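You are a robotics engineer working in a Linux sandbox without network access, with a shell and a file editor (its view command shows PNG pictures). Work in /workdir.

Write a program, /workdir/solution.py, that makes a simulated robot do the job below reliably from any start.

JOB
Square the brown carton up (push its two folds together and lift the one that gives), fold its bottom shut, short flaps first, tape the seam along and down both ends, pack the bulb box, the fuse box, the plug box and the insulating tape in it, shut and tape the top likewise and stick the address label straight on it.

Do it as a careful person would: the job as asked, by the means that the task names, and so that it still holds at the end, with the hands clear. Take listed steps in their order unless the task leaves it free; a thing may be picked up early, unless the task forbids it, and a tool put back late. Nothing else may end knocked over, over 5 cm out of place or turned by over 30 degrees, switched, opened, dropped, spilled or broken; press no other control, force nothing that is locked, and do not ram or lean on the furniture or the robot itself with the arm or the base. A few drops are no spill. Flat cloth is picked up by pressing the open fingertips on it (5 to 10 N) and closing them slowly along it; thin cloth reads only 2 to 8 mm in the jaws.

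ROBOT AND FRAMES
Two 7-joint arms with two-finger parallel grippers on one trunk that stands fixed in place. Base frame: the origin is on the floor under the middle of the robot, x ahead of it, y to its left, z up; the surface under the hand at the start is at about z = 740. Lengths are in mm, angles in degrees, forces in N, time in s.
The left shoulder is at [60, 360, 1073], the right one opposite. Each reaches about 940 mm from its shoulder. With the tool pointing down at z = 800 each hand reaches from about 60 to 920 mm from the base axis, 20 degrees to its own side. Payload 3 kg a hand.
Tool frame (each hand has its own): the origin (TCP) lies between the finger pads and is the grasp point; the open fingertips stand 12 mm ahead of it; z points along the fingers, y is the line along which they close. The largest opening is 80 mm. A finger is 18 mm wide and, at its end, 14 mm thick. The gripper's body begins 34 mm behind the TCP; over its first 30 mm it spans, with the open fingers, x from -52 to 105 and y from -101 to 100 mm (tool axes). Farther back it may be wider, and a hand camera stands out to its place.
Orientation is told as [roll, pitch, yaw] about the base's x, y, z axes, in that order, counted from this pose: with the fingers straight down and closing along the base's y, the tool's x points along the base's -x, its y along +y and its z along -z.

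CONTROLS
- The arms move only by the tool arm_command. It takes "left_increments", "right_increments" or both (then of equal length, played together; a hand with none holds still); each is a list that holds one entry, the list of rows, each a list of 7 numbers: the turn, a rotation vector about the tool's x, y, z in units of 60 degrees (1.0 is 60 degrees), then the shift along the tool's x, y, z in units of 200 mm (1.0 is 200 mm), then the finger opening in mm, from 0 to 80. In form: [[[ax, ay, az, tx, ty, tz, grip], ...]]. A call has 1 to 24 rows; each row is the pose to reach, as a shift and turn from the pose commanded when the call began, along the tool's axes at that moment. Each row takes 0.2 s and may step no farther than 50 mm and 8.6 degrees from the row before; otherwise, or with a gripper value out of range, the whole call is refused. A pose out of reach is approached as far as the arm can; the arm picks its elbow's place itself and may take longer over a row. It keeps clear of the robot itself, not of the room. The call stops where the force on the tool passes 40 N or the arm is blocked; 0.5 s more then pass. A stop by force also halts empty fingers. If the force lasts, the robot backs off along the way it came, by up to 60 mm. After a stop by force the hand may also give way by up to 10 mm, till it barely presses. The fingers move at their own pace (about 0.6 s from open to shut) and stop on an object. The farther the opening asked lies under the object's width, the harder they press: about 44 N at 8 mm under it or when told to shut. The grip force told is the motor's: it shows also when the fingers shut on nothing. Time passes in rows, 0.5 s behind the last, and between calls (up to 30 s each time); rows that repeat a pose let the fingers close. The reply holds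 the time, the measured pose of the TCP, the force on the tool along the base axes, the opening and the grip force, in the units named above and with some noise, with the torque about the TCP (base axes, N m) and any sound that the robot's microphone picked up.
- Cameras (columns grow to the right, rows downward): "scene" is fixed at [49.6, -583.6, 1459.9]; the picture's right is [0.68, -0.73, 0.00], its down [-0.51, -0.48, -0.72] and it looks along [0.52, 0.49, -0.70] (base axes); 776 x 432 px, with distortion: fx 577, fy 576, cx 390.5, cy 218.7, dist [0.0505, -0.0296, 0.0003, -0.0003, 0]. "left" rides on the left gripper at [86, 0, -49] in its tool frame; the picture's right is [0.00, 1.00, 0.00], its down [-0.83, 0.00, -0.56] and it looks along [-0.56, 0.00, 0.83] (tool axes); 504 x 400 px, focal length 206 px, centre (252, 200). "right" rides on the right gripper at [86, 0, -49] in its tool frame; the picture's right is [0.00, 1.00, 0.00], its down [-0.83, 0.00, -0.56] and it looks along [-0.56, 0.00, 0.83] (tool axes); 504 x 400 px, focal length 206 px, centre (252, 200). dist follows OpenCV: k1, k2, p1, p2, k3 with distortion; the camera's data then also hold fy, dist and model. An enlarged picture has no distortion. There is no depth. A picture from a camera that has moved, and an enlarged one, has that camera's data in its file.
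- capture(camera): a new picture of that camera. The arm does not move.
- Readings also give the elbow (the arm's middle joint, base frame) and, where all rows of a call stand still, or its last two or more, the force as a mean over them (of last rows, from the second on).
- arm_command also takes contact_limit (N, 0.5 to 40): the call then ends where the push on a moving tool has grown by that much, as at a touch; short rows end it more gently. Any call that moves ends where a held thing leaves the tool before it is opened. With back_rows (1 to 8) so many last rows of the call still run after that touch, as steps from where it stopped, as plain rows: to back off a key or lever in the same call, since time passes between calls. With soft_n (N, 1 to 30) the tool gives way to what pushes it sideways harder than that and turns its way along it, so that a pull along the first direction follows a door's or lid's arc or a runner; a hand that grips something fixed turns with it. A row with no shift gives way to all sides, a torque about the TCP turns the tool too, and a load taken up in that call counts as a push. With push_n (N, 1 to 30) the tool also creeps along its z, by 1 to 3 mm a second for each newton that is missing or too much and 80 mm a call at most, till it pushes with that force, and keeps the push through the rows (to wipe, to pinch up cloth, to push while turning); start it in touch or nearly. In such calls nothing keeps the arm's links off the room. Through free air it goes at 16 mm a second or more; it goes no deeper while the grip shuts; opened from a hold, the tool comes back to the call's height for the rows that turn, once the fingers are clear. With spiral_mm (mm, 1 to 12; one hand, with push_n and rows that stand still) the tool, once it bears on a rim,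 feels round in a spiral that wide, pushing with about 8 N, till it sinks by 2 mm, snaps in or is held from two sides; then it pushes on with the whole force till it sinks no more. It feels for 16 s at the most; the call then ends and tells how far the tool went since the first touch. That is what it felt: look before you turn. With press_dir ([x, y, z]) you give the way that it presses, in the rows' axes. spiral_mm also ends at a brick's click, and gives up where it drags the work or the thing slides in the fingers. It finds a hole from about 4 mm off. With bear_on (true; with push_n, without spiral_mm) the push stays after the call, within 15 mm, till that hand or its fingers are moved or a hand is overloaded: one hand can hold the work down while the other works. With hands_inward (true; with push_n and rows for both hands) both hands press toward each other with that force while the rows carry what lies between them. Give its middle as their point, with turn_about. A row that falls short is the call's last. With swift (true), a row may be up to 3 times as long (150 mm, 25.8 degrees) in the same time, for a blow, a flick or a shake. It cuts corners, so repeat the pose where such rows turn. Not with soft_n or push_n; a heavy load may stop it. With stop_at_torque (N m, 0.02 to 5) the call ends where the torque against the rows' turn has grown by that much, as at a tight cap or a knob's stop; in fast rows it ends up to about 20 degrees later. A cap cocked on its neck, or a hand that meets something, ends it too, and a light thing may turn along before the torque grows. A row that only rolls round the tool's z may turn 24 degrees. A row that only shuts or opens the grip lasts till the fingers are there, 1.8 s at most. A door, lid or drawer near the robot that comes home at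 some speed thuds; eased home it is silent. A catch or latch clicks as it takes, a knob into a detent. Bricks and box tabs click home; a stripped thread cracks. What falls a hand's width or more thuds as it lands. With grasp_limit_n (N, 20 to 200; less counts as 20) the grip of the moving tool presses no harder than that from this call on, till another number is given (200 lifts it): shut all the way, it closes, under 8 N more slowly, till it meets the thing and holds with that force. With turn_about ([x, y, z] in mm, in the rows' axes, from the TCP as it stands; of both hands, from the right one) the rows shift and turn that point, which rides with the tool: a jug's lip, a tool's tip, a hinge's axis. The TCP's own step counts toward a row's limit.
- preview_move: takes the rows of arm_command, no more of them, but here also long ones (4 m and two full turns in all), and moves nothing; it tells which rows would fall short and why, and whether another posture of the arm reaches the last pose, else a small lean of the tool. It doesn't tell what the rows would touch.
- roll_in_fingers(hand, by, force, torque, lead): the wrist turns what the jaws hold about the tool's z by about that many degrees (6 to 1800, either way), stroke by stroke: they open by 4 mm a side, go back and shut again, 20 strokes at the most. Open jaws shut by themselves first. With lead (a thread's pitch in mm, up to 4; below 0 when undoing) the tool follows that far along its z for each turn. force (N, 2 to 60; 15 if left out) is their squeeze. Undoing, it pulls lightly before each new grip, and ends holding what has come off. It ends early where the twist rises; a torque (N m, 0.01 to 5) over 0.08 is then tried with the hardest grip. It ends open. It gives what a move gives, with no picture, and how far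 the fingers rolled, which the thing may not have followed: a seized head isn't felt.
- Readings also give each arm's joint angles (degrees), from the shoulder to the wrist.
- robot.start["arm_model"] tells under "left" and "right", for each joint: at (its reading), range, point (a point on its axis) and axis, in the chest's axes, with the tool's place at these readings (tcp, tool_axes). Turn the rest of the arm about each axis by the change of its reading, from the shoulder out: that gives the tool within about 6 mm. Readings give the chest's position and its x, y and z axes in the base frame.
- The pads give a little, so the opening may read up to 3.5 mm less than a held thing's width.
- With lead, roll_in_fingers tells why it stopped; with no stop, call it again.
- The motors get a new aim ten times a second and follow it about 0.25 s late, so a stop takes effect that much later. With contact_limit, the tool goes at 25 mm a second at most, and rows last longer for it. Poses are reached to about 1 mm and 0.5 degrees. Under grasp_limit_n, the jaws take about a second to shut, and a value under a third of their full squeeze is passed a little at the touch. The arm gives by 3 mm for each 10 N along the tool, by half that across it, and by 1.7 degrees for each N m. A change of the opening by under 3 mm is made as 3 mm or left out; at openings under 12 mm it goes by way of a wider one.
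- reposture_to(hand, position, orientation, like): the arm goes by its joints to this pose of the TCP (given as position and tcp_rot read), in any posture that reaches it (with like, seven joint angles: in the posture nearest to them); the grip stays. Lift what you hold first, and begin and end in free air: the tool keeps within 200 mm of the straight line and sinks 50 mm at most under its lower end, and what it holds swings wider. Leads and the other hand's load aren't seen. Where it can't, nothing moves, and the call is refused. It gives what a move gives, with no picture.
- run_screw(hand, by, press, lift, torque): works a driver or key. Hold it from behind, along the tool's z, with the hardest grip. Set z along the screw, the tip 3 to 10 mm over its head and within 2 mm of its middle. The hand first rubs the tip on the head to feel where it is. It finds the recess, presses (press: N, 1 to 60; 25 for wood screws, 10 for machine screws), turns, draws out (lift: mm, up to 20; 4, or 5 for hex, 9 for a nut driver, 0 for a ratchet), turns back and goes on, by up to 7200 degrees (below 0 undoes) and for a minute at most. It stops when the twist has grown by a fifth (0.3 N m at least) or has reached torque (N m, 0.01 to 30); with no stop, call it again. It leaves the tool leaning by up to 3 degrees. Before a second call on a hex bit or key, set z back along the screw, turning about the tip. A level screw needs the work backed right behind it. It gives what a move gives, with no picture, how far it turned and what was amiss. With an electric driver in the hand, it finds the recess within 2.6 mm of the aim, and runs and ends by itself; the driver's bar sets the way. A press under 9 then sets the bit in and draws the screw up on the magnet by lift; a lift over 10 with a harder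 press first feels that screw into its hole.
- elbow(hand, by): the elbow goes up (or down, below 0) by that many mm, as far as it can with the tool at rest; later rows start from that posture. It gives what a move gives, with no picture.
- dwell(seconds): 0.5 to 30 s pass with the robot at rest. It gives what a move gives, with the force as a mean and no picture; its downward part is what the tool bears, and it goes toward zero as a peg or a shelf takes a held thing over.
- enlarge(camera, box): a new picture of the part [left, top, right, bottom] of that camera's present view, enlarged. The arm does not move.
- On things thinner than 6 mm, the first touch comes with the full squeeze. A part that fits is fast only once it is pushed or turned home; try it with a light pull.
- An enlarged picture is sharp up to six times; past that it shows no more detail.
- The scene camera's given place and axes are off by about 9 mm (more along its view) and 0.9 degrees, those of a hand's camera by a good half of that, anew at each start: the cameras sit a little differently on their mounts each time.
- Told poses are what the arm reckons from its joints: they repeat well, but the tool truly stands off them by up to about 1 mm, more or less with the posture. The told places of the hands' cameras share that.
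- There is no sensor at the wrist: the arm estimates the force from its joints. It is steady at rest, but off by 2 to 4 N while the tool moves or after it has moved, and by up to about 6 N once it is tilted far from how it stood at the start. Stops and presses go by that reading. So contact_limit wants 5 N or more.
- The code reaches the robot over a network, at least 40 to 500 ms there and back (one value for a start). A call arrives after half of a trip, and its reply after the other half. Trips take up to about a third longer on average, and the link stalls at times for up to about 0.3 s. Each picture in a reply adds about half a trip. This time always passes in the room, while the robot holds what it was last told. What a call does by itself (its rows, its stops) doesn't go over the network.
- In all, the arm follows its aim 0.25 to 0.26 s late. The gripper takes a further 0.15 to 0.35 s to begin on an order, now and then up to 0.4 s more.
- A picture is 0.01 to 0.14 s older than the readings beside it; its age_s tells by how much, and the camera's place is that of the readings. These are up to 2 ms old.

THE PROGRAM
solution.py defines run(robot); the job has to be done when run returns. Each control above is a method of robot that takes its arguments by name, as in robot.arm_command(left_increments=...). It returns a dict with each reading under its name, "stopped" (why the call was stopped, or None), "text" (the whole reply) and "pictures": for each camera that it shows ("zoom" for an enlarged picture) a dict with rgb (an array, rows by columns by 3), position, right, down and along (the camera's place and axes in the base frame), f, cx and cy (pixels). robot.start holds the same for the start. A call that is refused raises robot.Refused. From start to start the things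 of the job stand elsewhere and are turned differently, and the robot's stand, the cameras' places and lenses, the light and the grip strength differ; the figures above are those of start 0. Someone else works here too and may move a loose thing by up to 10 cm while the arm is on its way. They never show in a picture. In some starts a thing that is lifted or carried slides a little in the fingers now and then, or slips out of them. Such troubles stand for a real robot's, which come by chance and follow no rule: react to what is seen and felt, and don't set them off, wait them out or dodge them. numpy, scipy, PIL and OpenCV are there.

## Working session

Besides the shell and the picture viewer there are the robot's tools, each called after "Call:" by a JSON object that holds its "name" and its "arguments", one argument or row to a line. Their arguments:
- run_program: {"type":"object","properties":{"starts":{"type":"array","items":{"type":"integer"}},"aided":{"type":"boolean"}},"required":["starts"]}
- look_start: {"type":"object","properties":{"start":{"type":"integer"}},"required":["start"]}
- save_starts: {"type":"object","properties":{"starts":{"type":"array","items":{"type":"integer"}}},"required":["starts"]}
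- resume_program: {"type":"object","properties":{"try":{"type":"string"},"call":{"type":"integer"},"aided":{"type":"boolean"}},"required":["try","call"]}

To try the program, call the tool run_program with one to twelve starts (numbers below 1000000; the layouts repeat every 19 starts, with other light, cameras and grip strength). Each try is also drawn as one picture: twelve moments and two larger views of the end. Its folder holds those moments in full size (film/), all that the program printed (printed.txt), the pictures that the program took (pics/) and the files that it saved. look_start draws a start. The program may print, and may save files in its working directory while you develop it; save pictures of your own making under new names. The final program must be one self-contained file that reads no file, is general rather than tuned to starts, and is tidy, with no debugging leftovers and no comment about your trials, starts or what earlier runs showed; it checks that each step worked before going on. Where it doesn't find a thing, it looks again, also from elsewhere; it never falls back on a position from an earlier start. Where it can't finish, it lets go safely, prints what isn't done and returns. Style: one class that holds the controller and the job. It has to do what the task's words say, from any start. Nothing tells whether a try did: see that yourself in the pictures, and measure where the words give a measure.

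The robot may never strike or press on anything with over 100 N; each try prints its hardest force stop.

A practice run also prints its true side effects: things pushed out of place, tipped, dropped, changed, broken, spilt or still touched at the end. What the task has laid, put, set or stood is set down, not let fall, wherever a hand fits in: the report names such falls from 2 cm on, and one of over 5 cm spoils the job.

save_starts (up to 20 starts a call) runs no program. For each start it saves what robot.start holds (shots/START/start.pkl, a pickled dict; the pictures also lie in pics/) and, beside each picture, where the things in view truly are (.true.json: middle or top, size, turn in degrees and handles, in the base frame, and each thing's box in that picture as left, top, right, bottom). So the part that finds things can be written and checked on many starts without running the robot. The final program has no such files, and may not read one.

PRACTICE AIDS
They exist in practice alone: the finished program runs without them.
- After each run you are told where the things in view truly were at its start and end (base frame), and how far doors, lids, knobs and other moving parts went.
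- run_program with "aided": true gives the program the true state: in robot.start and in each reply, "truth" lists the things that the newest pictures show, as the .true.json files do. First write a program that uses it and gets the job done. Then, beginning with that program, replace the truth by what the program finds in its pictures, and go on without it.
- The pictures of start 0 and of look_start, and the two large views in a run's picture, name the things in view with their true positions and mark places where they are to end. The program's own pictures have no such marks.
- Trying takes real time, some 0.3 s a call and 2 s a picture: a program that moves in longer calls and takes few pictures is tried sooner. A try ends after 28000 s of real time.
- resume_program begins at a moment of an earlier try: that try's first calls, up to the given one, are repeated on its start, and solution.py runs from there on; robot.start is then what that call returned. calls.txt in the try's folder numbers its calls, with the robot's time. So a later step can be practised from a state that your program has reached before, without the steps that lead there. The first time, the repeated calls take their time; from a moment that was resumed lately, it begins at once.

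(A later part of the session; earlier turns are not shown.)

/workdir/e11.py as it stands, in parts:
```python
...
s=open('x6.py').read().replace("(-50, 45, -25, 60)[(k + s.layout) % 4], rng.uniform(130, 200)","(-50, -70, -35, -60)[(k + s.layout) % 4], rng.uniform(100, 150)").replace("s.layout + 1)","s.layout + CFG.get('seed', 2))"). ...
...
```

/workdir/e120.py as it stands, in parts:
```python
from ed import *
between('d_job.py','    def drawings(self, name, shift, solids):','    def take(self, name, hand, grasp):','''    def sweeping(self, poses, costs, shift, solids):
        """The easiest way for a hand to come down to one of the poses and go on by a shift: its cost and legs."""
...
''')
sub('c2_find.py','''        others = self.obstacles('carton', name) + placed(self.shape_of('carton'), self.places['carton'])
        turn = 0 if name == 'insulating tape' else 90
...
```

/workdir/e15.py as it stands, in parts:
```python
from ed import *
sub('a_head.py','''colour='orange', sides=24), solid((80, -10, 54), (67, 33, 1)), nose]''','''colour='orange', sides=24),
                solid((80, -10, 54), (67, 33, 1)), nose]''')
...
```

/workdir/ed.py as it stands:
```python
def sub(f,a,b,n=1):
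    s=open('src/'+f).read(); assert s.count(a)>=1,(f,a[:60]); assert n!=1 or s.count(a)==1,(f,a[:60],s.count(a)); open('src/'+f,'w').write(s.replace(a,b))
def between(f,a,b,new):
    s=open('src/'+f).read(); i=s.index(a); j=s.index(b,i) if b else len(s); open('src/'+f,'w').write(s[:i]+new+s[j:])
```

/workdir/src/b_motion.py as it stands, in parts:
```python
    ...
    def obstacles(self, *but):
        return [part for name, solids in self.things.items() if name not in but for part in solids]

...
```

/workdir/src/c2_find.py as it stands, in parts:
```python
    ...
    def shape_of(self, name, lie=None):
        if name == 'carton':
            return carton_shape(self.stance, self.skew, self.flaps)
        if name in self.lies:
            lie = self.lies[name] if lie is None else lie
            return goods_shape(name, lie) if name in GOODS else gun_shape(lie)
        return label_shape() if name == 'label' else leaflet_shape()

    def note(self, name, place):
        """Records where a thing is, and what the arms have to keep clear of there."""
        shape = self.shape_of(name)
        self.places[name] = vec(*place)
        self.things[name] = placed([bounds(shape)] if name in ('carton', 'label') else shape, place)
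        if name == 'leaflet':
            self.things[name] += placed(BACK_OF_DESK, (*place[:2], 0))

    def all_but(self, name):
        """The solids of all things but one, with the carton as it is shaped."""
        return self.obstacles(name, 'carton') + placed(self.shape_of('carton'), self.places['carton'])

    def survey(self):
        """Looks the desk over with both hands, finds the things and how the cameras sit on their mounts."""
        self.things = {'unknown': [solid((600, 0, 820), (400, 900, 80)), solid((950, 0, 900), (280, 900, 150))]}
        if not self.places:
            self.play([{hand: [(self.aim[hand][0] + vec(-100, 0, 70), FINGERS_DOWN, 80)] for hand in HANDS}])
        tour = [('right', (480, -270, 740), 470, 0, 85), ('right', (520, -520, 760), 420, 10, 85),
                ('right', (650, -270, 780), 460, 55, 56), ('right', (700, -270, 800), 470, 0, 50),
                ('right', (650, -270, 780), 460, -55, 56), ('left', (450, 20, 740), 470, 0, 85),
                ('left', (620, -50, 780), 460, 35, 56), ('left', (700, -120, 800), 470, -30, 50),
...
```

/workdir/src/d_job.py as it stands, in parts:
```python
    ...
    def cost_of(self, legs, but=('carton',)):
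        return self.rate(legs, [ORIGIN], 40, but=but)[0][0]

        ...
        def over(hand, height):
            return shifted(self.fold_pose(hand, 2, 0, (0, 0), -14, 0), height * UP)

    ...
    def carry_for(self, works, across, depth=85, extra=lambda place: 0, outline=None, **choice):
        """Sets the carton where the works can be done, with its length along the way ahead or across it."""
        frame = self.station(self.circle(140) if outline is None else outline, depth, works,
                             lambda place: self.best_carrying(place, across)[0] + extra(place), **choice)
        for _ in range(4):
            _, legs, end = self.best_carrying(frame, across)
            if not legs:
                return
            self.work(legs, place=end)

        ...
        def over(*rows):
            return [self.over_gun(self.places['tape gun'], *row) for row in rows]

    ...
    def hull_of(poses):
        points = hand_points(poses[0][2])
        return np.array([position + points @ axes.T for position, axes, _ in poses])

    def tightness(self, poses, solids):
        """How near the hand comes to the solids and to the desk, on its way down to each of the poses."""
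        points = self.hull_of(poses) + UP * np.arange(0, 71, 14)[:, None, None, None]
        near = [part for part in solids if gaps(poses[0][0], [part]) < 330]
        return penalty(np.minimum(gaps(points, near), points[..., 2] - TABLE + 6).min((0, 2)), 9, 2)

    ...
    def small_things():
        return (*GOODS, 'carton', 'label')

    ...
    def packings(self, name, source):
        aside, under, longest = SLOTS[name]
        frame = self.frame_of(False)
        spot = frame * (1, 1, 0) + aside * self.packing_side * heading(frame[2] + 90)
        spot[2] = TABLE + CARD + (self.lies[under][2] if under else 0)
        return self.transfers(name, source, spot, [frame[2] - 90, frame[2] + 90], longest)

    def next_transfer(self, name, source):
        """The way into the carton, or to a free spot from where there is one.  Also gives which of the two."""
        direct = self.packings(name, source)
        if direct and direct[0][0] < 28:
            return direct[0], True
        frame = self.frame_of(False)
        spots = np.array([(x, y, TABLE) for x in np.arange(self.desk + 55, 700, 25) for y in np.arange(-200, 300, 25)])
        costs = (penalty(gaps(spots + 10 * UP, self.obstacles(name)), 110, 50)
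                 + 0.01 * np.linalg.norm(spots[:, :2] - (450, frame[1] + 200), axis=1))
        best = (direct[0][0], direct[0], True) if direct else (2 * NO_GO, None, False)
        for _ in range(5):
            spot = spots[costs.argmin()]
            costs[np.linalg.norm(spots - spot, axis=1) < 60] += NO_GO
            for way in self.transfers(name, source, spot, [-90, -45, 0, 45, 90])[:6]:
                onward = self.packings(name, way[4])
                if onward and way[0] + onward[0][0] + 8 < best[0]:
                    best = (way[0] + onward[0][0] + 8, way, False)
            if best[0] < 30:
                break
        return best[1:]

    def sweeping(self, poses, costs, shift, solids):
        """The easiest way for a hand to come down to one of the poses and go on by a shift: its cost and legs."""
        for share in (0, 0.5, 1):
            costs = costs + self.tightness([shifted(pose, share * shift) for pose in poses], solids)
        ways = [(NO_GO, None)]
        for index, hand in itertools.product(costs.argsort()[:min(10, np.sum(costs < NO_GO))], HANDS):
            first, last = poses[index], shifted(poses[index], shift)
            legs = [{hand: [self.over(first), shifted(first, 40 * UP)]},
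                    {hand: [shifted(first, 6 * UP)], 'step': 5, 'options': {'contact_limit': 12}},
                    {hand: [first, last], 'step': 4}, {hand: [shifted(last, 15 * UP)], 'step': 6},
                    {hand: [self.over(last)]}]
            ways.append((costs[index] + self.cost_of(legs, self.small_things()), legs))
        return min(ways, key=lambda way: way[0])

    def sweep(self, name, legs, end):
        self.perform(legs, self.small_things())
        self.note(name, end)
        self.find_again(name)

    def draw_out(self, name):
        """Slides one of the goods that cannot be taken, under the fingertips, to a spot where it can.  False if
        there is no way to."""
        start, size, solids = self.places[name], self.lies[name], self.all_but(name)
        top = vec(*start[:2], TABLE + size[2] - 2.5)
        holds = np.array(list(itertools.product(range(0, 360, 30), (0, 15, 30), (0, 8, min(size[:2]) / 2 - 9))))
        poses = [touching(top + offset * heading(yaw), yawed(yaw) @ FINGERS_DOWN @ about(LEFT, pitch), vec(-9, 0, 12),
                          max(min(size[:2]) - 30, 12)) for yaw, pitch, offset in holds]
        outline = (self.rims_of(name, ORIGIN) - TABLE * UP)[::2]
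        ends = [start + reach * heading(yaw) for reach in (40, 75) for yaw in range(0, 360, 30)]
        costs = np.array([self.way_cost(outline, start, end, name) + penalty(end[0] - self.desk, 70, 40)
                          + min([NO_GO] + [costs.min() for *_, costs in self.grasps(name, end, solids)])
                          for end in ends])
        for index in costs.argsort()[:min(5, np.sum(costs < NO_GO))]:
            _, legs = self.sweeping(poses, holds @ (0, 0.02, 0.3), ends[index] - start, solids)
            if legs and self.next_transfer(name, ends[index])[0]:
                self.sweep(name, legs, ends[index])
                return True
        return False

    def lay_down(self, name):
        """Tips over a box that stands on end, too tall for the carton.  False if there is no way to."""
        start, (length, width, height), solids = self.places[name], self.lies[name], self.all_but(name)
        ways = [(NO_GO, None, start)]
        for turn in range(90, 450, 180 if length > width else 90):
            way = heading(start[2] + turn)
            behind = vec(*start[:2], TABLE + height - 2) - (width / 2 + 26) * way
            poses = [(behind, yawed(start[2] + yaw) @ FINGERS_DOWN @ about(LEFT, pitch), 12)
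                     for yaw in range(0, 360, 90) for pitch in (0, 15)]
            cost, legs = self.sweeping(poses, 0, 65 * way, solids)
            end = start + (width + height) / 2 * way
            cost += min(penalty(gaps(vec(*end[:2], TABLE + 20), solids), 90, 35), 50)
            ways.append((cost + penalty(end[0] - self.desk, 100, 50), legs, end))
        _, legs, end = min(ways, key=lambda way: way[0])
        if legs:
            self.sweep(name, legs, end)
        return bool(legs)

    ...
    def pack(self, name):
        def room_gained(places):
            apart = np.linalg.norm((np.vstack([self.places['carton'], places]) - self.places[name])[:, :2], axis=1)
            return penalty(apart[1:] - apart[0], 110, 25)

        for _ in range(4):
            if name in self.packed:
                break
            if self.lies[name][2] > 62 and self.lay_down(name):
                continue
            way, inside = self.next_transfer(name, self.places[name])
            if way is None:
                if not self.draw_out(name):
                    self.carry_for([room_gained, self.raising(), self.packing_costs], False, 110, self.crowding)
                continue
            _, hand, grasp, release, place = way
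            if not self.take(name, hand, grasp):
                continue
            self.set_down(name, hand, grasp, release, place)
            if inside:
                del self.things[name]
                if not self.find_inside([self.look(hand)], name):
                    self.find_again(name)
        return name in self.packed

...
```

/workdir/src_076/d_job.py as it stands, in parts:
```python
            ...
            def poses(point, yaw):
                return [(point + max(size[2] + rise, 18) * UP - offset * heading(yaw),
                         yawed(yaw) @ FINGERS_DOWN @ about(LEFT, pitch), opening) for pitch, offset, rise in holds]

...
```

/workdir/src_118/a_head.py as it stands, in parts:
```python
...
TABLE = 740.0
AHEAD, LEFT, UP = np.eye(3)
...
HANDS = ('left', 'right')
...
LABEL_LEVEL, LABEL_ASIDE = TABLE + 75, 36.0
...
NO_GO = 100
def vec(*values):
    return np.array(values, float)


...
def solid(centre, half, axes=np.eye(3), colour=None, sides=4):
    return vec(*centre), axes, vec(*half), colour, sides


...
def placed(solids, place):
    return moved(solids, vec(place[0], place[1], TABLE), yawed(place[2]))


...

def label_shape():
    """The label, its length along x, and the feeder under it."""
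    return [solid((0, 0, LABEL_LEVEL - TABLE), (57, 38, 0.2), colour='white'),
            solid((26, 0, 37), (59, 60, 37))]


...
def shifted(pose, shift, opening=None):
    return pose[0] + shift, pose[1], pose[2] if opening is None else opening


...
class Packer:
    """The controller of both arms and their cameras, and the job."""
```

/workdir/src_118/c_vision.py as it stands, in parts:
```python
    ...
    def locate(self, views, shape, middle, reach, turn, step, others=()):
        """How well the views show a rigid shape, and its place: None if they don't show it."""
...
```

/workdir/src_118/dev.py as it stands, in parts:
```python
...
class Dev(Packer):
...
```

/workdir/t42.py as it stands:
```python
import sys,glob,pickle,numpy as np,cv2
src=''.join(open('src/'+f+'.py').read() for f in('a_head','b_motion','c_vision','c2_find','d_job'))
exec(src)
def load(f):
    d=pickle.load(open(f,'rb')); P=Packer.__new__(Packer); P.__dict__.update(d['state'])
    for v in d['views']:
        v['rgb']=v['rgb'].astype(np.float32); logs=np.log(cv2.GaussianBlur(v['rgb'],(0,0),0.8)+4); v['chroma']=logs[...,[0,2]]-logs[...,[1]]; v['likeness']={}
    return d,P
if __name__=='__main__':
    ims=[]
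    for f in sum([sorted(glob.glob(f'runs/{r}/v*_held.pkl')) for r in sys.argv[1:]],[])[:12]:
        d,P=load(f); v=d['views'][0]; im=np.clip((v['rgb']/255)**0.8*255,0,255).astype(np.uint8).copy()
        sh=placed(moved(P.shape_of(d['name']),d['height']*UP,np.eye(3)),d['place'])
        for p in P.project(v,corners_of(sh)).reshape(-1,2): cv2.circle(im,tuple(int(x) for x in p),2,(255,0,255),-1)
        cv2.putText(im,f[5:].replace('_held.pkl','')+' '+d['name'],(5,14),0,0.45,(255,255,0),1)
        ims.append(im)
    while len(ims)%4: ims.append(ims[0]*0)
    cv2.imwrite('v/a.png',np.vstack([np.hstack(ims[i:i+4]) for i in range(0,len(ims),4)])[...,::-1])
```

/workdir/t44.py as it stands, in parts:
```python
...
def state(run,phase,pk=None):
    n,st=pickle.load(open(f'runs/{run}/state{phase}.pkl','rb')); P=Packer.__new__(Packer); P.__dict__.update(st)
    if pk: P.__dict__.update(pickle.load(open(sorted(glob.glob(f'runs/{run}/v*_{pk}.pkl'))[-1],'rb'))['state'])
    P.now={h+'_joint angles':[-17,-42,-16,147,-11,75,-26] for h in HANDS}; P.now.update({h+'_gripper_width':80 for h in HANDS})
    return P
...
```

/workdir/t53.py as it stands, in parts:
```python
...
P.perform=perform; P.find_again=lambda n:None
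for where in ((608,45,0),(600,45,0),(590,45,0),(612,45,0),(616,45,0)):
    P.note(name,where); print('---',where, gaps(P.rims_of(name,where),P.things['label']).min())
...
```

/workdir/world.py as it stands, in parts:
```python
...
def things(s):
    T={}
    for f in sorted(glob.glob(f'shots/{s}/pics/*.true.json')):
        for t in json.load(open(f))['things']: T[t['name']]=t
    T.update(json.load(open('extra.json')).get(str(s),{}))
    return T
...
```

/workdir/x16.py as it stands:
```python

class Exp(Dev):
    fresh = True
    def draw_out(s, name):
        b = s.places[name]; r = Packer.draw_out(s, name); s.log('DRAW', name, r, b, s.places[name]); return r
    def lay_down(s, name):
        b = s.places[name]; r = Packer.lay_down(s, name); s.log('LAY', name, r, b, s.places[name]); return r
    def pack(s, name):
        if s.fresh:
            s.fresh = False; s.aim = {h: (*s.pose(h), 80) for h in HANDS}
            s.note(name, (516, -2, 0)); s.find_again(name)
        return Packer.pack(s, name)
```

```bash
cd /workdir && grep '^# ' runs/120_start157/log.txt | cut -c1-210 | head -22; python3 - <<'EOF'
from t44 import *
P=state('119_start157',11); name='fuse box'; P.lies[name]=(42,24,66); P.note(name,(516,-2.6,-29.5)); P.note('insulating tape',(565,45,0))
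sw=P.sweeping
def s2(*a):
    r=sw(*a); print('sweep',a[2],r[0], [P.tightness([shifted(p,sh*a[2]) for p in a[0]],a[3]) for sh in (0,.5,1)]); return r
P.sweeping=s2; P.sweep=lambda *a:print('do',a[2])
print(P.lay_down(name))
EOF
```

```text
# PHASE 11 packing the fuse box
# again fuse box
# inside fuse box False [-70.7 193.8 773 ] True
# inside fuse box False [-70.7 193.8 773 ] True
# again fuse box [516.6 -5.8 -21.3] (42, 24, 66) tilt 90 q0.25 err [-0.4 0.2 87.7] 
# LAY fuse box False [516.6 -5.8 -21.3] [516.6 -5.8 -21.3]
# near fuse box True [-0.9 -2.6 2.5] [515.7 -8.4 -18.7] err [-1.3 -2.4 -89.7] q0.29
# slide fuse box [0 -6] true [0.3 1.5]
# inside fuse box True [-0.6 -29.5 817 ] True
# PHASE 12 packing the plug box
# RETRACE
# again plug box
# inside plug box False [-47 381.7 760 ] True
# again plug box [539.2 183.7 -73.3] (60, 52, 40) tilt 0 q0.51 err [-0.8 1.7 1.7] 
# near plug box False [9.2 1.7 13.9] [539.2 183.7 -73.3] err [-0.8 1.7 1.7] q0.51
# near plug box True [-0.3 -2.7 -2 ] [538.9 181 -75.3] err [-1.1 -1 -0.3] q0.16
# slide plug box [0 -0] true [-0.3 2.5]
# FAIL RuntimeError('the plug box does not go down') pack:2588/pack:2236/set_down:2212
# LETGO ('right', 'plug box')
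# slide plug box [-0 -0] true [2.1 -0 ]
# carton upright [588.4 -199.7 0.2] moved [-0.1 -0.1 0 ] err [-1.6 0.3 0.2] skew -2.2 [-50 3 -50 0] up0.78 W88/92/- F-51/1/-52/0 z792.0 tilt90
# PHASE 12 packing the plug box
sweep [32.  56.6  0. ] 100 [array([122.3, 123.5, 122.7, 122.8, 122.8, 122.5, 122.7, 123.3]), array([121.7, 122.3, 123.1, 115. , 121.7, 115.6, 120.1, 123.3]), array([122.1, 120.3, 114.1, 112.3, 122.1, 122. ,   0. , 110.6])]
sweep [-32.  -56.6   0. ] 100 [array([121.3, 117.8, 123.5,   0.5, 121.3,   7.4,   0. ,   0.9]), array([122.5, 120.9, 113.8, 121.6, 122.5, 118.3, 113.8, 123.3]), array([122.9, 122.6, 123.5, 123.5, 121.5, 112.5, 123.5, 122.4])]
False
```

```bash
cd /workdir && cat > e121.py <<'EOF'
from ed import *
sub('d_job.py','''for yaw in range(0, 360, 90) for pitch in (0, 15)]
            cost, legs = self.sweeping(poses, 0, 65 * way, solids)''','''for yaw in range(0, 360, 30) for pitch in (0, 15)]
            cost, legs = self.sweeping(poses, np.tile((0, 0, 3, 3, 3, 3), 4), 65 * way, solids)''')
sub('d_job.py','''        direct = self.packings(name, source)
''','''        direct = [] if self.too_tall(name) else self.packings(name, source)
''')
sub('d_job.py','''            if self.lies[name][2] > 62 and self.lay_down(name):''','''            if self.too_tall(name) and self.lay_down(name):''')
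sub('d_job.py','''    def next_transfer(self, name, source):''','''    def too_tall(self, name):
        return self.lies[name][2] > 62

    def next_transfer(self, name, source):''')
sub('d_job.py','''        """Tips over a box that stands on end, too tall for the carton.  False if there is no way to."""''','''        """Tips over a box that stands on end.  False if there is no way to."""''')
sub('d_job.py','''        for _ in range(4):
            if name in self.packed:''','''        for _ in range(5):
            if name in self.packed:''')
EOF
python3 e121.py; python3 - <<'EOF'
from t44 import *
P=state('119_start157',11); name='fuse box'; P.lies[name]=(42,24,66); P.note(name,(516,-5.8,-21.3)); P.note('insulating tape',(624,21,0))
sw=P.sweeping
def s2(*a):
    r=sw(*a); print('sweep',a[2],r[0]); return r
P.sweeping=s2; P.sweep=lambda *a:print('do',a[2])
print(P.lay_down(name))
w=P.next_transfer(name,P.places[name]); print(w[0][0],w[0][1],w[0][4],w[1]); P.note(name,w[0][4]); print(P.lay_down(name))
EOF
python3 mk.py from=119_start157:11 n=3 exp=x16.py
```

```text
sweep [23.6 60.6  0. ] 100
sweep [-23.6 -60.6   0. ] 100
False
4.3099678604044405 left [ 453.   50. -315.] False
sweep [-46.  46.   0.] 0.5696889068371861
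sweep [ 46. -46.   0.] 0.5531939117384452
do [ 484.8   18.2 -315. ]
True
119_start157 call 357
```

Call:
{"name": "resume_program", "arguments": {
  "try": "119_start157",
  "call": 445,
  "aided": true
}}

```text
start 157: the program ran to its end; ended at 1320 s after 213 calls; force stops 0; side effects: none; picture: runs/121_start157/film.png
truly, at the start (base frame, mm): brown carton middle [464.0, -172.0, 742.0], turned -70.0 degrees; bulb box middle [429.0, 34.0, 760.0], turned -114.0 degrees; brown carton inside top [422.0, -187.0, 818.0], turned -70.0 degrees; fuse box middle [455.0, 156.0, 752.0], turned -109.0 degrees; plug box middle [531.0, 182.0, 760.0], turned 94.0 degrees; insulating tape middle [567.0, 45.0, 749.0], turned -177.0 degrees; address label middle [676.0, 57.0, 815.0], turned -92.0 degrees; label feeder middle [702.0, 56.0, 777.0], turned -92.0 degrees; brown carton back wall middle [515.0, -313.0, 751.0], turned to 178.0 degrees (shut 90.0, open 0.0); brown carton back bottom flap middle [432.0, -343.0, 751.0], turned to 0.0 degrees (shut 90.0, open 0.0); box file middle [913.0, 115.0, 890.0], turned -88.0 degrees; brown carton left wall middle [452.0, -139.0, 748.0], turned to 2.0 degrees (shut 90.0, open 0.0); brown carton front bottom flap middle [380.0, -203.0, 742.0], turned to 0.0 degrees (shut 90.0, open 0.0); brown carton left bottom flap middle [372.0, -168.0, 748.0], turned to 0.0 degrees (shut 90.0, open 0.0); brown carton right wall middle [527.0, -346.0, 744.0], turned to 2.0 degrees (shut 90.0, open 0.0); brown carton right bottom flap middle [448.0, -375.0, 744.0], turned to -0.0 degrees (shut 90.0, open 0.0)
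truly, at the end (base frame, mm): brown carton middle [462.0, -289.0, 792.0], turned -12.0 degrees; bulb box middle [432.0, -393.0, 764.0], turned -104.0 degrees; brown carton inside top [445.0, -364.0, 748.0], turned -12.0 degrees; fuse box middle [432.0, -396.0, 796.0], turned -104.0 degrees; plug box middle [450.0, -322.0, 764.0], turned 169.0 degrees; insulating tape middle [624.0, 21.0, 749.0], turned -167.0 degrees; address label middle [676.0, 57.0, 815.0], turned -92.0 degrees; brown carton back top flap middle [428.0, -470.0, 867.0], turned to -51.2 degrees (shut 90.0, open 0.0); brown carton left top flap middle [339.0, -341.0, 877.0], turned to 0.0 degrees (shut 90.0, open 0.0); brown carton back wall middle [435.0, -441.0, 792.0], turned to 92.4 degrees (shut 90.0, open 0.0); brown carton right top flap middle [557.0, -389.0, 877.0], turned to 0.0 degrees (shut 90.0, open 0.0); brown carton left wall middle [339.0, -341.0, 792.0], turned to 87.6 degrees (shut 90.0, open 0.0); brown carton front top flap middle [468.0, -261.0, 867.0], turned to -50.3 degrees (shut 90.0, open 0.0); brown carton back bottom flap middle [443.0, -403.0, 742.0], turned to 90.2 degrees (shut 90.0, open 0.0); brown carton right wall middle [557.0, -389.0, 792.0], turned to 87.6 degrees (shut 90.0, open 0.0); brown carton left bottom flap middle [377.0, -348.0, 746.0], turned to 89.9 degrees (shut 90.0, open 0.0)
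truly, parts that move: brown carton back wall turns from 90 (shut) to 0 (open) degrees: 178 at the start, 92.4 to 178 on the way, 92.4 at the end; brown carton back bottom flap turns from 90 (shut) to 0 (open) degrees: 0 at the start, 0 to 90.2 on the way, 90.2 at the end; brown carton left wall turns from 90 (shut) to 0 (open) degrees: 2 at the start, 2 to 87.6 on the way, 87.6 at the end; brown carton front bottom flap turns from 90 (shut) to 0 (open) degrees: 0 at the start, 0 to 90.2 on the way, 90.2 at the end; brown carton left bottom flap turns from 90 (shut) to 0 (open) degrees: 0 at the start, 0 to 89.9 on the way, 89.9 at the end; brown carton right wall turns from 90 (shut) to 0 (open) degrees: 2 at the start, 2 to 87.6 on the way, 87.6 at the end; brown carton right bottom flap turns from 90 (shut) to 0 (open) degrees: -0 at the start, -0 to 89.9 on the way, 89.9 at the end; brown carton front top flap turns from 90 (shut) to 0 (open) degrees: -50.6 at the start, -50.6 to -50.3 on the way, -50.3 at the end
Trouble: stopped (left hand): the held thing left the tool; the commanded pose is now the measured one
Trouble: no room on the desk
Trouble: no room on the desk
Trouble: no room on the desk
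Trouble: no room on the desk
Not done: packing the insulating tape.
```

```bash
cd /workdir && grep '^# ' runs/121_start157/log.txt | cut -c1-200 | head -60
```

```text
# PHASE 11 packing the fuse box
# again fuse box
# inside fuse box False [-70.7 193.8 773 ] True
# inside fuse box False [-70.7 193.8 773 ] True
# again fuse box [516.7 -6.1 -19.6] (42, 24, 66) tilt 90 q0.26 err [-0.3 -0.1 89.4] 
# LAY fuse box False [516.7 -6.1 -19.6] [516.7 -6.1 -19.6]
# near fuse box True [-1.8 1.6 0.3] [514.9 -4.6 -19.3] err [-2.1 1.4 89.7] q0.31
# FAIL RuntimeError('stopped (left hand): the held thing left the tool; the commanded pose is now the measured one') pack:2591/pack:2239/set_down:2200/stage:483/reposture:465
# LETGO ('left', 'fuse box')
# again fuse box
# inside fuse box False [-176.6 228.2 773 ] True
# again fuse box [411.1 29.8 31.5] (42, 24, 66) tilt 90 q0.34 err [0.1 1.8 7.5] 
# carton upright [588.6 -199.6 0.3] moved [0.1 -0.1 0 ] err [-1.4 0.4 0.3] skew -2.1 [-50 2 -49 0] up0.80 W88/92/88 F-51/1/-52/0 z792.0 tilt90
# PHASE 11 packing the fuse box
# again fuse box
# inside fuse box False [-150.8 190.3 752 ] True
# inside fuse box False [-150.8 190.3 752 ] True
# again fuse box [435.8 -10.5 122.9] (66, 42, 24) tilt 0 q0.31 err [-1.2 -0.5 -1.1] 
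# LAY fuse box True [411.1 29.8 31.5] [435.8 -10.5 122.9]
# near fuse box True [-1 0.4 1.3] [434.8 -10.1 124.2] err [-2.2 -0.1 0.2] q0.26
# slide fuse box [-0 0] true [0.2 -1.4]
# inside fuse box True [0.2 -33.4 796 ] True
# PHASE 12 packing the plug box
# RETRACE
# again plug box
# inside plug box False [-46.9 381.8 760 ] True
# again plug box [538.9 183.7 -73.3] (60, 52, 40) tilt 0 q0.51 err [-1.1 1.7 1.7] 
# near plug box False [8.9 1.6 13.9] [538.9 183.7 -73.3] err [-1.1 1.7 1.7] q0.51
# near plug box True [-0.1 -2.8 -2.7] [538.8 180.9 -76 ] err [-1.2 -1.1 -1 ] q0.17
# slide plug box [0 -0] true [-0.4 1.6]
# inside plug box True [1.6 44.6 764 ] True
# PHASE 13 packing the insulating tape
# RETRACE
# again insulating tape
# inside insulating tape False [36.4 220.5 749 ] True
# inside insulating tape False [36.4 220.5 749 ] True
# again insulating tape [622.8 22.5 -0.3] (54, 54, 19) tilt 0 q0.37 err [-1.2 1.5 -0 ] 
# near insulating tape False [57.2 -23.2 -0 ] [622.8 22.5 -0.3] err [-1.2 1.5 -0 ] q0.37
# DRAW insulating tape False [622.8 22.5 -0.3] [622.8 22.5 -0.3]
# station [523 -297.7 0 ]
# carton upright [519.7 -292.4 -2.2] moved [-3.3 5.3 -2.2] err [-1.3 0.6 -0.2] skew -2.3 [-50 2 -49 -0] up0.85 W88/92/- F-50/-0/-51/0 z792.0 tilt90
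# DRAW insulating tape False [622.8 22.5 -0.3] [622.8 22.5 -0.3]
# station [463 -345.7 -10 ]
# carton upright [461.2 -341.6 -12.2] moved [-1.8 4 -2.2] err [-1.3 0.4 -0.2] skew -2.4 [-50 1 -49 -0] up0.79 W88/92/88 F-50/-0/-51/0 z792.0 tilt90
# DRAW insulating tape False [622.8 22.5 -0.3] [622.8 22.5 -0.3]
# station [448 -369.7 -10 ]
# carton upright [447.2 -364.7 -12.4] moved [-0.8 5 -2.4] err [-1.3 0.3 -0.4] skew -2.4 [-50 1 -50 -0] up0.79 up0.79 W88/92/88 F-50/0/-51/0 z792.0 tilt90
# DRAW insulating tape False [622.8 22.5 -0.3] [622.8 22.5 -0.3]
# FAIL RuntimeError('no room on the desk') pack:2591/pack:2234/carry_for:1509/station:2553/station:1238
# LETGO None
# carton upright [447.1 -364.9 -12.4] moved [-0.1 -0.1 0 ] err [-1.4 0.1 -0.4] skew -2.4 [-49 1 -50 -0] up0.80 W88/92/88 F-50/0/-51/0 z792.0 tilt90
# PHASE 13 packing the insulating tape
# DRAW insulating tape False [622.8 22.5 -0.3] [622.8 22.5 -0.3]
# FAIL RuntimeError('no room on the desk') pack:2591/pack:2234/carry_for:1509/station:2553/station:1238
# LETGO None
# carton upright [447.2 -364.8 -12.4] moved [0.1 0.1 -0 ] err [-1.3 0.2 -0.4] skew -2.4 [-50 1 -50 -0] up0.79 W88/92/88 F-50/0/-51/0 z792.0 tilt90
# PHASE 13 packing the insulating tape
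# DRAW insulating tape False [622.8 22.5 -0.3] [622.8 22.5 -0.3]
# FAIL RuntimeError('no room on the desk') pack:2591/pack:2234/carry_for:1509/station:2553/station:1238
# LETGO None
```

```bash
cd /workdir && cat > e122.py <<'EOF'
from ed import *
sub('d_job.py','''    def tightness(self, poses, solids):''','''    def tightness(self, poses, solids, back=UP):''')
sub('d_job.py','''self.hull_of(poses) + UP * np.arange(0, 71, 14)''','''self.hull_of(poses) + back * np.arange(0, 71, 14)''')
between('d_job.py','    def sweeping(self, poses, costs, shift, solids):','    def sweep(self, name, legs, end):','''    def sweeping(self, poses, costs, shift, solids):
        """The easiest way for a hand to come along its fingers to one of the poses and go on by a shift: its cost
        and its legs."""
        backs = np.array([-axes[:, 2] for _, axes, _ in poses])
        for share in (0, 0.5, 1):
            costs = costs + self.tightness([shifted(pose, share * shift) for pose in poses], solids, backs[:, None])
        ways = [(NO_GO, None)]
        for index, hand in itertools.product(costs.argsort()[:min(10, np.sum(costs < NO_GO))], HANDS):
            far, close, near, down = (shifted(poses[index], gap * backs[index]) for gap in (70, 35, 7, 0))
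            legs = [{hand: [self.over(far), far, close]}, {hand: [near], 'step': 5, 'options': {'contact_limit': 12}},
                    {hand: [down, shifted(down, shift), shifted(near, shift)], 'step': 4},
                    {hand: [shifted(far, shift), self.over(shifted(far, shift))]}]
            ways.append((costs[index] + self.cost_of(legs, self.small_things()), legs))
        return min(ways, key=lambda way: way[0])

''')
sub('d_job.py','''        start, size, solids = self.places[name], self.lies[name], self.all_but(name)
        top =''','''        start, size = self.places[name], self.lies[name]
        solids = self.all_but(name, 'label') + placed(label_shape(20), self.places['label'])
        top =''')
sub('d_job.py','''(0, 15, 30), (0, 8, min(size[:2]) / 2 - 9))))''','''(0, 20, 35), (0, 8, min(size[:2]) / 2 - 11))))''')
sub('c2_find.py','''    def all_but(self, name):
        """The solids of all things but one, with the carton as it is shaped."""
        return self.obstacles(name, 'carton')''','''    def all_but(self, *names):
        """The solids of all things but the named ones, with the carton as it is shaped."""
        return self.obstacles(*names, 'carton')''')
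sub('a_head.py','''def label_shape():
    """The label, its length along x, and the feeder under it."""
    return [solid((0, 0, LABEL_LEVEL - TABLE), (57, 38, 0.2), colour='white'),''','''def label_shape(thickness=0.4):
    """The label, its length along x, and the feeder under it."""
    return [solid((0, 0, LABEL_LEVEL - TABLE + 0.2 - thickness / 2), (57, 38, thickness / 2), colour='white'),''')
EOF
python3 e122.py; sed -i 's/(616,45,0))/(616,45,0),(623,22,0),(624,57,0))/' t53.py; python3 t53.py; python3 mk.py from=121_start157:13 n=1 exp=x16.py; sed -i 's/s.note(name, (516, -2, 0)); s.find_again(name)/pass/' x16.py;  python3 mk.py from=121_start157:13 n=1 exp=x16.py
```

```text
[674.   56.9  -1.8] [ 588.6 -199.8    0.2] 348.0
--- (608, 45, 0) -18.222754122103666
next None False 0.005101203918457031
  legs [('left', array([604.5,  45. , 777.2]), array([ -0.,  35., 180.])), ('left', array([529.5,  45. , 777.2]), array([ -0.,  35., 180.]))]
True [533.  45.   0.] 6.299154043197632
--- (600, 45, 0) -10.226533411428754
next None False 0.004996061325073242
  legs [('left', array([596.5,  45. , 777.2]), array([ -0.,  35., 180.])), ('left', array([531.5,  82.5, 777.2]), array([ -0.,  35., 180.]))]
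True [535.   82.5   0. ] 6.3393731117248535
--- (590, 45, 0) -0.2312575230851195
next ((np.float64(7.648076834586382), 'right'), array([ 588.4, -157.8, -269.8])) True 0.45104455947875977
  legs [('right', array([580. ,  50.8, 777.2]), array([ -0.,  35., 150.])), ('right', array([540. ,  50.8, 777.2]), array([ -0.,  35., 150.]))]
True [550.  45.   0.] 7.623468399047852
--- (612, 45, 0) -18.99999999999998
next None False 0.005021095275878906
  legs [('left', array([608.5,  45. , 777.2]), array([ -0.,  35., 180.])), ('left', array([533.5,  45. , 777.2]), array([ -0.,  35., 180.]))]
True [537.  45.   0.] 6.2463459968566895
--- (616, 45, 0) -18.99999999999998
next None False 0.00496673583984375
  legs [('left', array([604.5,  45. , 777.2]), array([ -0.,  35., 180.])), ('left', array([529.5,  45. , 777.2]), array([ -0.,  35., 180.]))]
True [541.  45.   0.] 5.270367383956909
--- (623, 22, 0) -18.99999999999998
next None False 0.004786491394042969
False [623.  22.   0.] 7.451433181762695
--- (624, 57, 0) -18.99999999999998
next None False 0.005048036575317383
  legs [('left', array([604.5,  57. , 777.2]), array([ -0.,  35., 180.])), ('left', array([529.5,  57. , 777.2]), array([ -0.,  35., 180.]))]
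True [549.  57.   0.] 4.5907816886901855
121_start157 call 470
121_start157 call 470
```

Call:
{"name": "resume_program", "arguments": {
  "try": "121_start157",
  "call": 470,
  "aided": true
}}

```text
start 157: the program ran to its end; ended at 1297 s after 187 calls; force stops 0; side effects: insulating tape was let fall 4 cm into its place; picture: runs/122_start157/film.png
truly, at the start (base frame, mm): brown carton middle [464.0, -172.0, 742.0], turned -70.0 degrees; bulb box middle [429.0, 34.0, 760.0], turned -114.0 degrees; brown carton inside top [422.0, -187.0, 818.0], turned -70.0 degrees; fuse box middle [455.0, 156.0, 752.0], turned -109.0 degrees; plug box middle [531.0, 182.0, 760.0], turned 94.0 degrees; insulating tape middle [567.0, 45.0, 749.0], turned -177.0 degrees; address label middle [676.0, 57.0, 815.0], turned -92.0 degrees; label feeder middle [702.0, 56.0, 777.0], turned -92.0 degrees; brown carton back wall middle [515.0, -313.0, 751.0], turned to 178.0 degrees (shut 90.0, open 0.0); brown carton back bottom flap middle [432.0, -343.0, 751.0], turned to 0.0 degrees (shut 90.0, open 0.0); box file middle [913.0, 115.0, 890.0], turned -88.0 degrees; brown carton left wall middle [452.0, -139.0, 748.0], turned to 2.0 degrees (shut 90.0, open 0.0); brown carton front bottom flap middle [380.0, -203.0, 742.0], turned to 0.0 degrees (shut 90.0, open 0.0); brown carton left bottom flap middle [372.0, -168.0, 748.0], turned to 0.0 degrees (shut 90.0, open 0.0); brown carton right wall middle [527.0, -346.0, 744.0], turned to 2.0 degrees (shut 90.0, open 0.0); brown carton right bottom flap middle [448.0, -375.0, 744.0], turned to -0.0 degrees (shut 90.0, open 0.0)
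truly, at the end (base frame, mm): brown carton middle [521.0, -216.0, 792.0], turned -2.0 degrees; bulb box middle [517.0, -320.0, 764.0], turned -94.0 degrees; brown carton inside top [518.0, -293.0, 748.0], turned -2.0 degrees; fuse box middle [459.0, -9.0, 773.0], turned 160.0 degrees; plug box middle [540.0, 182.0, 760.0], turned 105.0 degrees; insulating tape middle [521.0, -250.0, 753.0], turned -49.0 degrees; address label middle [676.0, 57.0, 815.0], turned -92.0 degrees; brown carton front top flap middle [522.0, -187.0, 867.0], turned to -50.4 degrees (shut 90.0, open 0.0); brown carton left top flap middle [409.0, -289.0, 877.0], turned to 0.0 degrees (shut 90.0, open 0.0); brown carton right top flap middle [632.0, -298.0, 877.0], turned to -0.2 degrees (shut 90.0, open 0.0); brown carton back top flap middle [519.0, -400.0, 867.0], turned to -51.4 degrees (shut 90.0, open 0.0); brown carton left wall middle [409.0, -289.0, 792.0], turned to 87.6 degrees (shut 90.0, open 0.0); brown carton back wall middle [520.0, -370.0, 792.0], turned to 92.4 degrees (shut 90.0, open 0.0); brown carton right wall middle [632.0, -298.0, 792.0], turned to 87.6 degrees (shut 90.0, open 0.0); brown carton front bottom flap middle [519.0, -255.0, 742.0], turned to 90.2 degrees (shut 90.0, open 0.0); brown carton left bottom flap middle [447.0, -289.0, 746.0], turned to 89.9 degrees (shut 90.0, open 0.0)
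truly, parts that move: brown carton back wall turns from 90 (shut) to 0 (open) degrees: 178 at the start, 92.4 to 178 on the way, 92.4 at the end; brown carton back bottom flap turns from 90 (shut) to 0 (open) degrees: 0 at the start, 0 to 90.2 on the way, 90.2 at the end; brown carton left wall turns from 90 (shut) to 0 (open) degrees: 2 at the start, 2 to 87.6 on the way, 87.6 at the end; brown carton front bottom flap turns from 90 (shut) to 0 (open) degrees: 0 at the start, 0 to 90.2 on the way, 90.2 at the end; brown carton left bottom flap turns from 90 (shut) to 0 (open) degrees: 0 at the start, 0 to 89.9 on the way, 89.9 at the end; brown carton right wall turns from 90 (shut) to 0 (open) degrees: 2 at the start, 2 to 87.6 on the way, 87.6 at the end; brown carton right bottom flap turns from 90 (shut) to 0 (open) degrees: -0 at the start, -0 to 89.9 on the way, 89.9 at the end; brown carton front top flap turns from 90 (shut) to 0 (open) degrees: -50.6 at the start, -50.6 to -50.4 on the way, -50.4 at the end
Trouble: cannot find the insulating tape
Trouble: cannot find the insulating tape
Trouble: cannot find the insulating tape
```

```bash
cd /workdir && grep '^# ' runs/122_start157/log.txt | cut -c1-200 | head -40
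```

```text
# PHASE 13 packing the insulating tape
# RETRACE
# again insulating tape
# inside insulating tape False [36.4 220.5 749 ] True
# inside insulating tape False [36.4 220.5 749 ] True
# inside insulating tape False [36.4 220.5 749 ] True
# again insulating tape [565.6 45.8 -0.3] (54, 54, 19) tilt 0 q0.00 err [-58.4 24.8 -0 ] 
# FAIL RuntimeError('cannot find the insulating tape') pack:2593/pack:2239/take:2153/find_near:2513/find_near:1106/find_again:2518/find_again:1129
# LETGO None
# carton upright [588.5 -199.8 0.2] moved [-0.1 -0.2 -0 ] err [-1.5 0.2 0.2] skew -2.2 [-50 3 -49 0] up0.81 W88/92/88 F-51/1/-52/0 z792.0 tilt90
# PHASE 13 packing the insulating tape
# RETRACE
# again insulating tape
# inside insulating tape False [36.4 220.6 749 ] True
# inside insulating tape False [36.4 220.6 749 ] True
# inside insulating tape False [36.4 220.6 749 ] True
# again insulating tape [565.6 45.8 -0.3] (54, 54, 19) tilt 0 q0.00 err [-58.4 24.8 -0 ] 
# FAIL RuntimeError('cannot find the insulating tape') pack:2593/pack:2239/take:2153/find_near:2513/find_near:1106/find_again:2518/find_again:1129
# LETGO None
# carton upright [588.3 -199.7 0.2] moved [-0.2 0.1 -0 ] err [-1.7 0.3 0.2] skew -2.2 [-50 3 -49 0] up0.79 W88/92/88 F-51/1/-52/0 z792.0 tilt90
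# PHASE 13 packing the insulating tape
# RETRACE
# again insulating tape
# inside insulating tape False [36.6 220.5 749 ] True
# inside insulating tape False [36.6 220.5 749 ] True
# inside insulating tape False [36.6 220.5 749 ] True
# again insulating tape [565.6 45.8 -0.3] (54, 54, 19) tilt 0 q0.00 err [-58.4 24.8 -0 ] 
# FAIL RuntimeError('cannot find the insulating tape') pack:2593/pack:2239/take:2153/find_near:2513/find_near:1106/find_again:2518/find_again:1129
# LETGO None
# carton upright [588.3 -199.7 0.2] moved [-0 0 0] err [-1.7 0.3 0.2] skew -2.1 [-50 2 -49 0] up0.79 W88/92/88 F-51/1/-52/0 z792.0 tilt90
# PHASE 13 packing the insulating tape
# RETRACE
# again insulating tape
# inside insulating tape False [36.6 220.5 749 ] True
# inside insulating tape False [36.6 220.5 749 ] True
# again insulating tape [623.6 22.3 -0.3] (54, 54, 19) tilt 0 q0.41 err [-0.4 1.3 -0 ] 
# near insulating tape False [58 -23.4 -0 ] [623.6 22.3 -0.3] err [-0.4 1.3 -0 ] q0.41
# DRAW insulating tape False [623.6 22.3 -0.3] [623.6 22.3 -0.3]
# station [523 -297.7 0 ]
# carton upright [519.4 -292.5 -2.5] moved [-3.6 5.1 -2.5] err [-1.1 0.5 -0.5] skew -2.3 [-50 2 -49 -0] up0.88 W88/92/- F-50/-0/-51/0 z792.0 tilt90
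```

```bash
cd /workdir && grep '^# ' runs/122_start157/log.txt | cut -c1-200 | tail -n +41; cat > e123.py <<'EOF'
from ed import *
between('c2_find.py','    def all_but(self, *names):','    def survey(self):','''    def all_but(self, name):
        """The solids of all things but one, with the carton and the label as they are shaped."""
        carton, label = placed(self.shape_of('carton'), self.places['carton']), label_shape(20)
        return self.obstacles(name, 'carton', 'label') + carton + placed(label, self.places['label']) * (name != 'label')

''')
sub('c2_find.py','''        carton, label = placed(self.shape_of('carton'), self.places['carton']), label_shape(20)
        return self.obstacles(name, 'carton', 'label') + carton + placed(label, self.places['label']) * (name != 'label')
''','''        return (self.obstacles(name, 'carton', 'label') + placed(self.shape_of('carton'), self.places['carton'])
                + placed(label_shape(20), self.places['label']) * (name != 'label'))
''')
sub('d_job.py','''        start, size = self.places[name], self.lies[name]
        solids = self.all_but(name, 'label') + placed(label_shape(20), self.places['label'])
''','''        start, size, solids = self.places[name], self.lies[name], self.all_but(name)
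''')
EOF
python3 e123.py; cat > t54.py <<'EOF'
from t44 import *
ims=[]
for f in sorted(glob.glob('runs/122_start157/v*_again.pkl'))[:4]:
    d,P=load(f); name=d['name']; P.things.pop(name,None)
    old=P.obstacles(name,'carton')+placed(P.shape_of('carton'),P.places['carton'])
    print(f,len(d['views']),[[P.locate(d['views'][:k],P.shape_of(name),vec(565,45,0),280,0,13,o) for k in range(2,len(d['views'])+1,2)] for o in (old,P.all_but(name))])
    if len(ims)<3 or len(d['views'])==4: ims+=[np.clip(v['rgb'],0,255).astype(np.uint8) for v in d['views'][1::2]]
while len(ims)%3: ims.append(ims[0]*0)
ims=[cv2.resize(i,(420,333)) for i in ims]
cv2.imwrite('v/a.png',np.vstack([np.hstack(ims[i:i+3]) for i in range(0,len(ims),3)])[...,::-1])
EOF
python3 t54.py; grep -n "def locate" -A22 src/c_vision.py; grep -n "def search" -A32 src/c_vision.py
```

```text
# again insulating tape
# inside insulating tape False [20.1 313.7 749 ] True
# again insulating tape [552.5 21 -0.3] (54, 54, 19) tilt 0 q0.33 err [-0.5 1 -0 ] 
# DRAW insulating tape True [623.6 22.3 -0.3] [552.5 21 -0.3]
# near insulating tape True [-0.7 -1.9 -0 ] [551.8 19.1 -0.3] err [-1.2 -0.9 -0 ] q0.38
# slide insulating tape [-0 -0] true [-0.2 0.6]
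# inside insulating tape True [-0.2 42.6 753 ] True
# PHASE 14 raising the flaps
runs/122_start157/v500_again.pkl 6 [[(0.0, None), (np.float64(0.4157663590573733), array([622.9,  22.2,  -0. ])), (0.0, None)], [(np.float64(0.3621689756346154), array([625.3,  21.3,   0. ])), (np.float64(0.4189272982135626), array([622.7,  22.2,   0. ])), (np.float64(0.4548102072385628), array([622.5,  21.7,   0. ]))]]
runs/122_start157/v536_again.pkl 6 [[(0.0, None), (np.float64(0.38910136918122445), array([623.1,  22.3,  -0. ])), (0.0, None)], [(np.float64(0.3603714035410315), array([625.5,  21.4,   0. ])), (np.float64(0.4038483301041267), array([622.8,  22.2,   0. ])), (np.float64(0.42688165486069435), array([622.7,  21.7,   0. ]))]]
runs/122_start157/v572_again.pkl 6 [[(0.0, None), (np.float64(0.42060901400713757), array([623.1,  22.3,   0. ])), (0.0, None)], [(np.float64(0.36858409751323795), array([625.4,  21.7,   0. ])), (np.float64(0.40449807458221776), array([622.8,  22.2,   0. ])), (np.float64(0.42841648371156554), array([622.8,  21.7,   0. ]))]]
runs/122_start157/v602_again.pkl 4 [[(0.0, None), (np.float64(0.40844286662148993), array([623.6,  22. ,   0. ]))], [(np.float64(0.36130295483505087), array([625.3,  21.5,   0. ])), (np.float64(0.3868747675266448), array([622.7,  22.2,   0. ]))]]
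213:    def locate(self, views, shape, middle, reach, turn, step, others=()):
214-        """How well the views show a rigid shape, and its place: None if they don't show it."""
215-        best = (0.0, None)
216-        for place in [middle] + [found for _, found in self.search(views, shape, middle, reach, turn, step, others, 5)]:
217-            place, seen, good = self.fit(views, lambda p: (placed(shape, p), None), place,
218-                                         (step, step, 15 if turn else 1e-3), others)
219-            colour = self.colour_score(views, self.spots_of(shape), [place])[0]
220-            support = good.sum() / (seen.sum() + 5)
221-            if support > 0.3 and colour > (0.2 if support < 0.6 else 0.05) and colour * support ** 2 > best[0]:
222-                best = (colour * support ** 2, place)
223-        return best
224-
95:    def search(self, views, shape, middle, reach, turn, step, others=(), count=3):
96-        """The few best places of a shape by its colours, within reach and turn of a place."""
97-        spots = self.spots_of(shape)
98-        radius = max(np.linalg.norm(points[:, :2], axis=1).max() for _, _, points in spots)
99-        steps = vec(step, step, min(np.degrees(step / radius), 30))
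100-
101-        def grid(centre, spans, pitch):
102-            lines = [c + p * np.arange(-(span // p), span // p + 1) for c, span, p in zip(centre, spans, pitch)]
103-            return np.array(list(itertools.product(*lines)))
104-
105-        places = grid(middle, (*np.broadcast_to(reach, 2), turn), steps)
106-        places = places[gaps(np.column_stack([places[:, :2], np.full(len(places), TABLE + 25)]), others) > 8]
107-        few = [(colour, weight, points[::6]) for colour, weight, points in spots]
108-        rough = np.concatenate([self.colour_score(views, few, places[i:i + 20000])
109-                                for i in range(0, len(places), 20000)])
110-        places = places[rough.argsort()[-4000:]]
111-        scores = self.colour_score(views, spots, places)
112-        found = []
113-        for _ in range(count):
114-            best = places[scores.argmax()]
115-            near = grid(best, steps * (1, 1, turn > 0), steps / 3.01)
116-            fine = self.colour_score(views, spots, near)
117-            found.append((fine.max(), near[fine.argmax()]))
118-            scores[(np.abs(places - best) < 2.5 * steps).all(1)] = -1
119-        return [(score, place) for score, place in found if score > 0.6 * max(s for s, _ in found)]
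120-
121-    def outline(self, view, solids, others, mounts=None):
122-        """Points on the visible outlines of the coloured solids: owner, own coordinates, image normal."""
123-        eye, camera_axes = self.camera(view, mounts)
124-        owners, spots, tangents = [], [], []
125-        for index, (centre, axes, half, colour, sides) in enumerate(solids):
126-            if colour is None:
127-                continue
```

View /workdir/v/a.png

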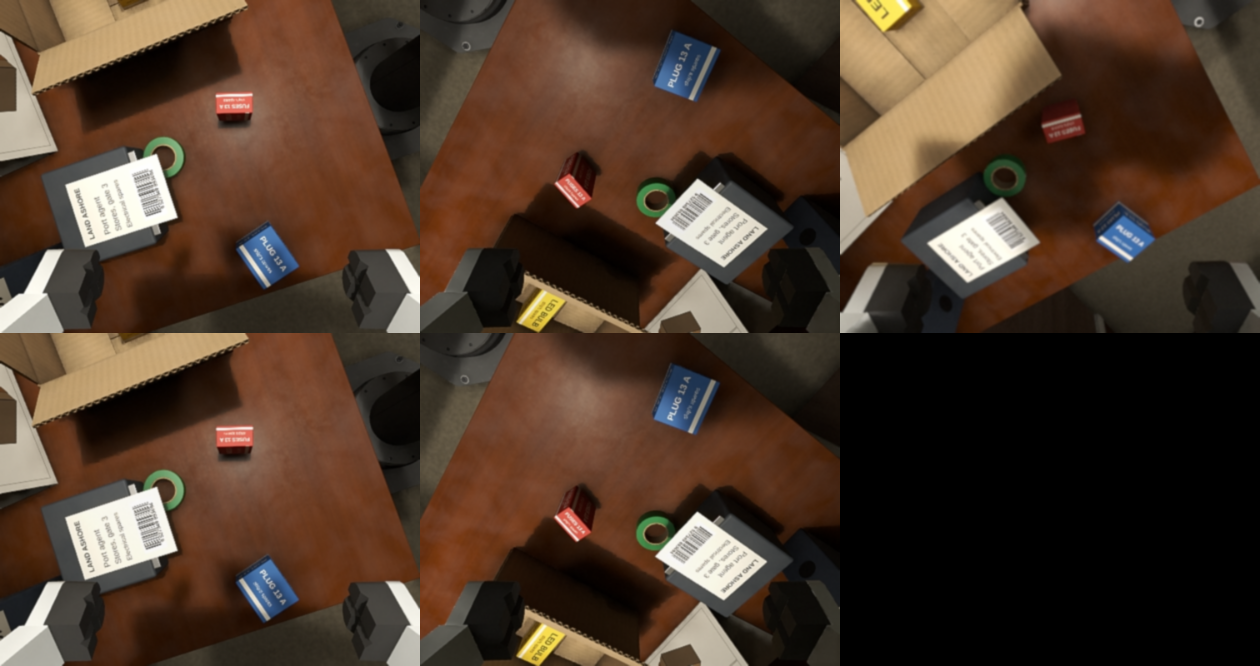

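```bash
cd /workdir && cat > x17.py <<'EOF'

class Exp(Dev):
    cuts = [4, 8]
    def draw_back(s): s.log('DRAWBACK'); Packer.draw_back(s)
    def move(s, **k):
        if k.get('turn') == 5 and k.get('step') == 20 and len(k.get('left', ())) == 13 and s.cuts:
            n = s.cuts.pop(0); Dev.move(s, **dict(k, left=k['left'][:n + 1], right=k['right'][:n + 1]))
            s.now = dict(s.now, stopped='feigned'); return False
        return Dev.move(s, **k)
EOF
python3 mk.py from=117_start157:7 n=2 exp=x17.py
```

```text
117_start157 call 258
```

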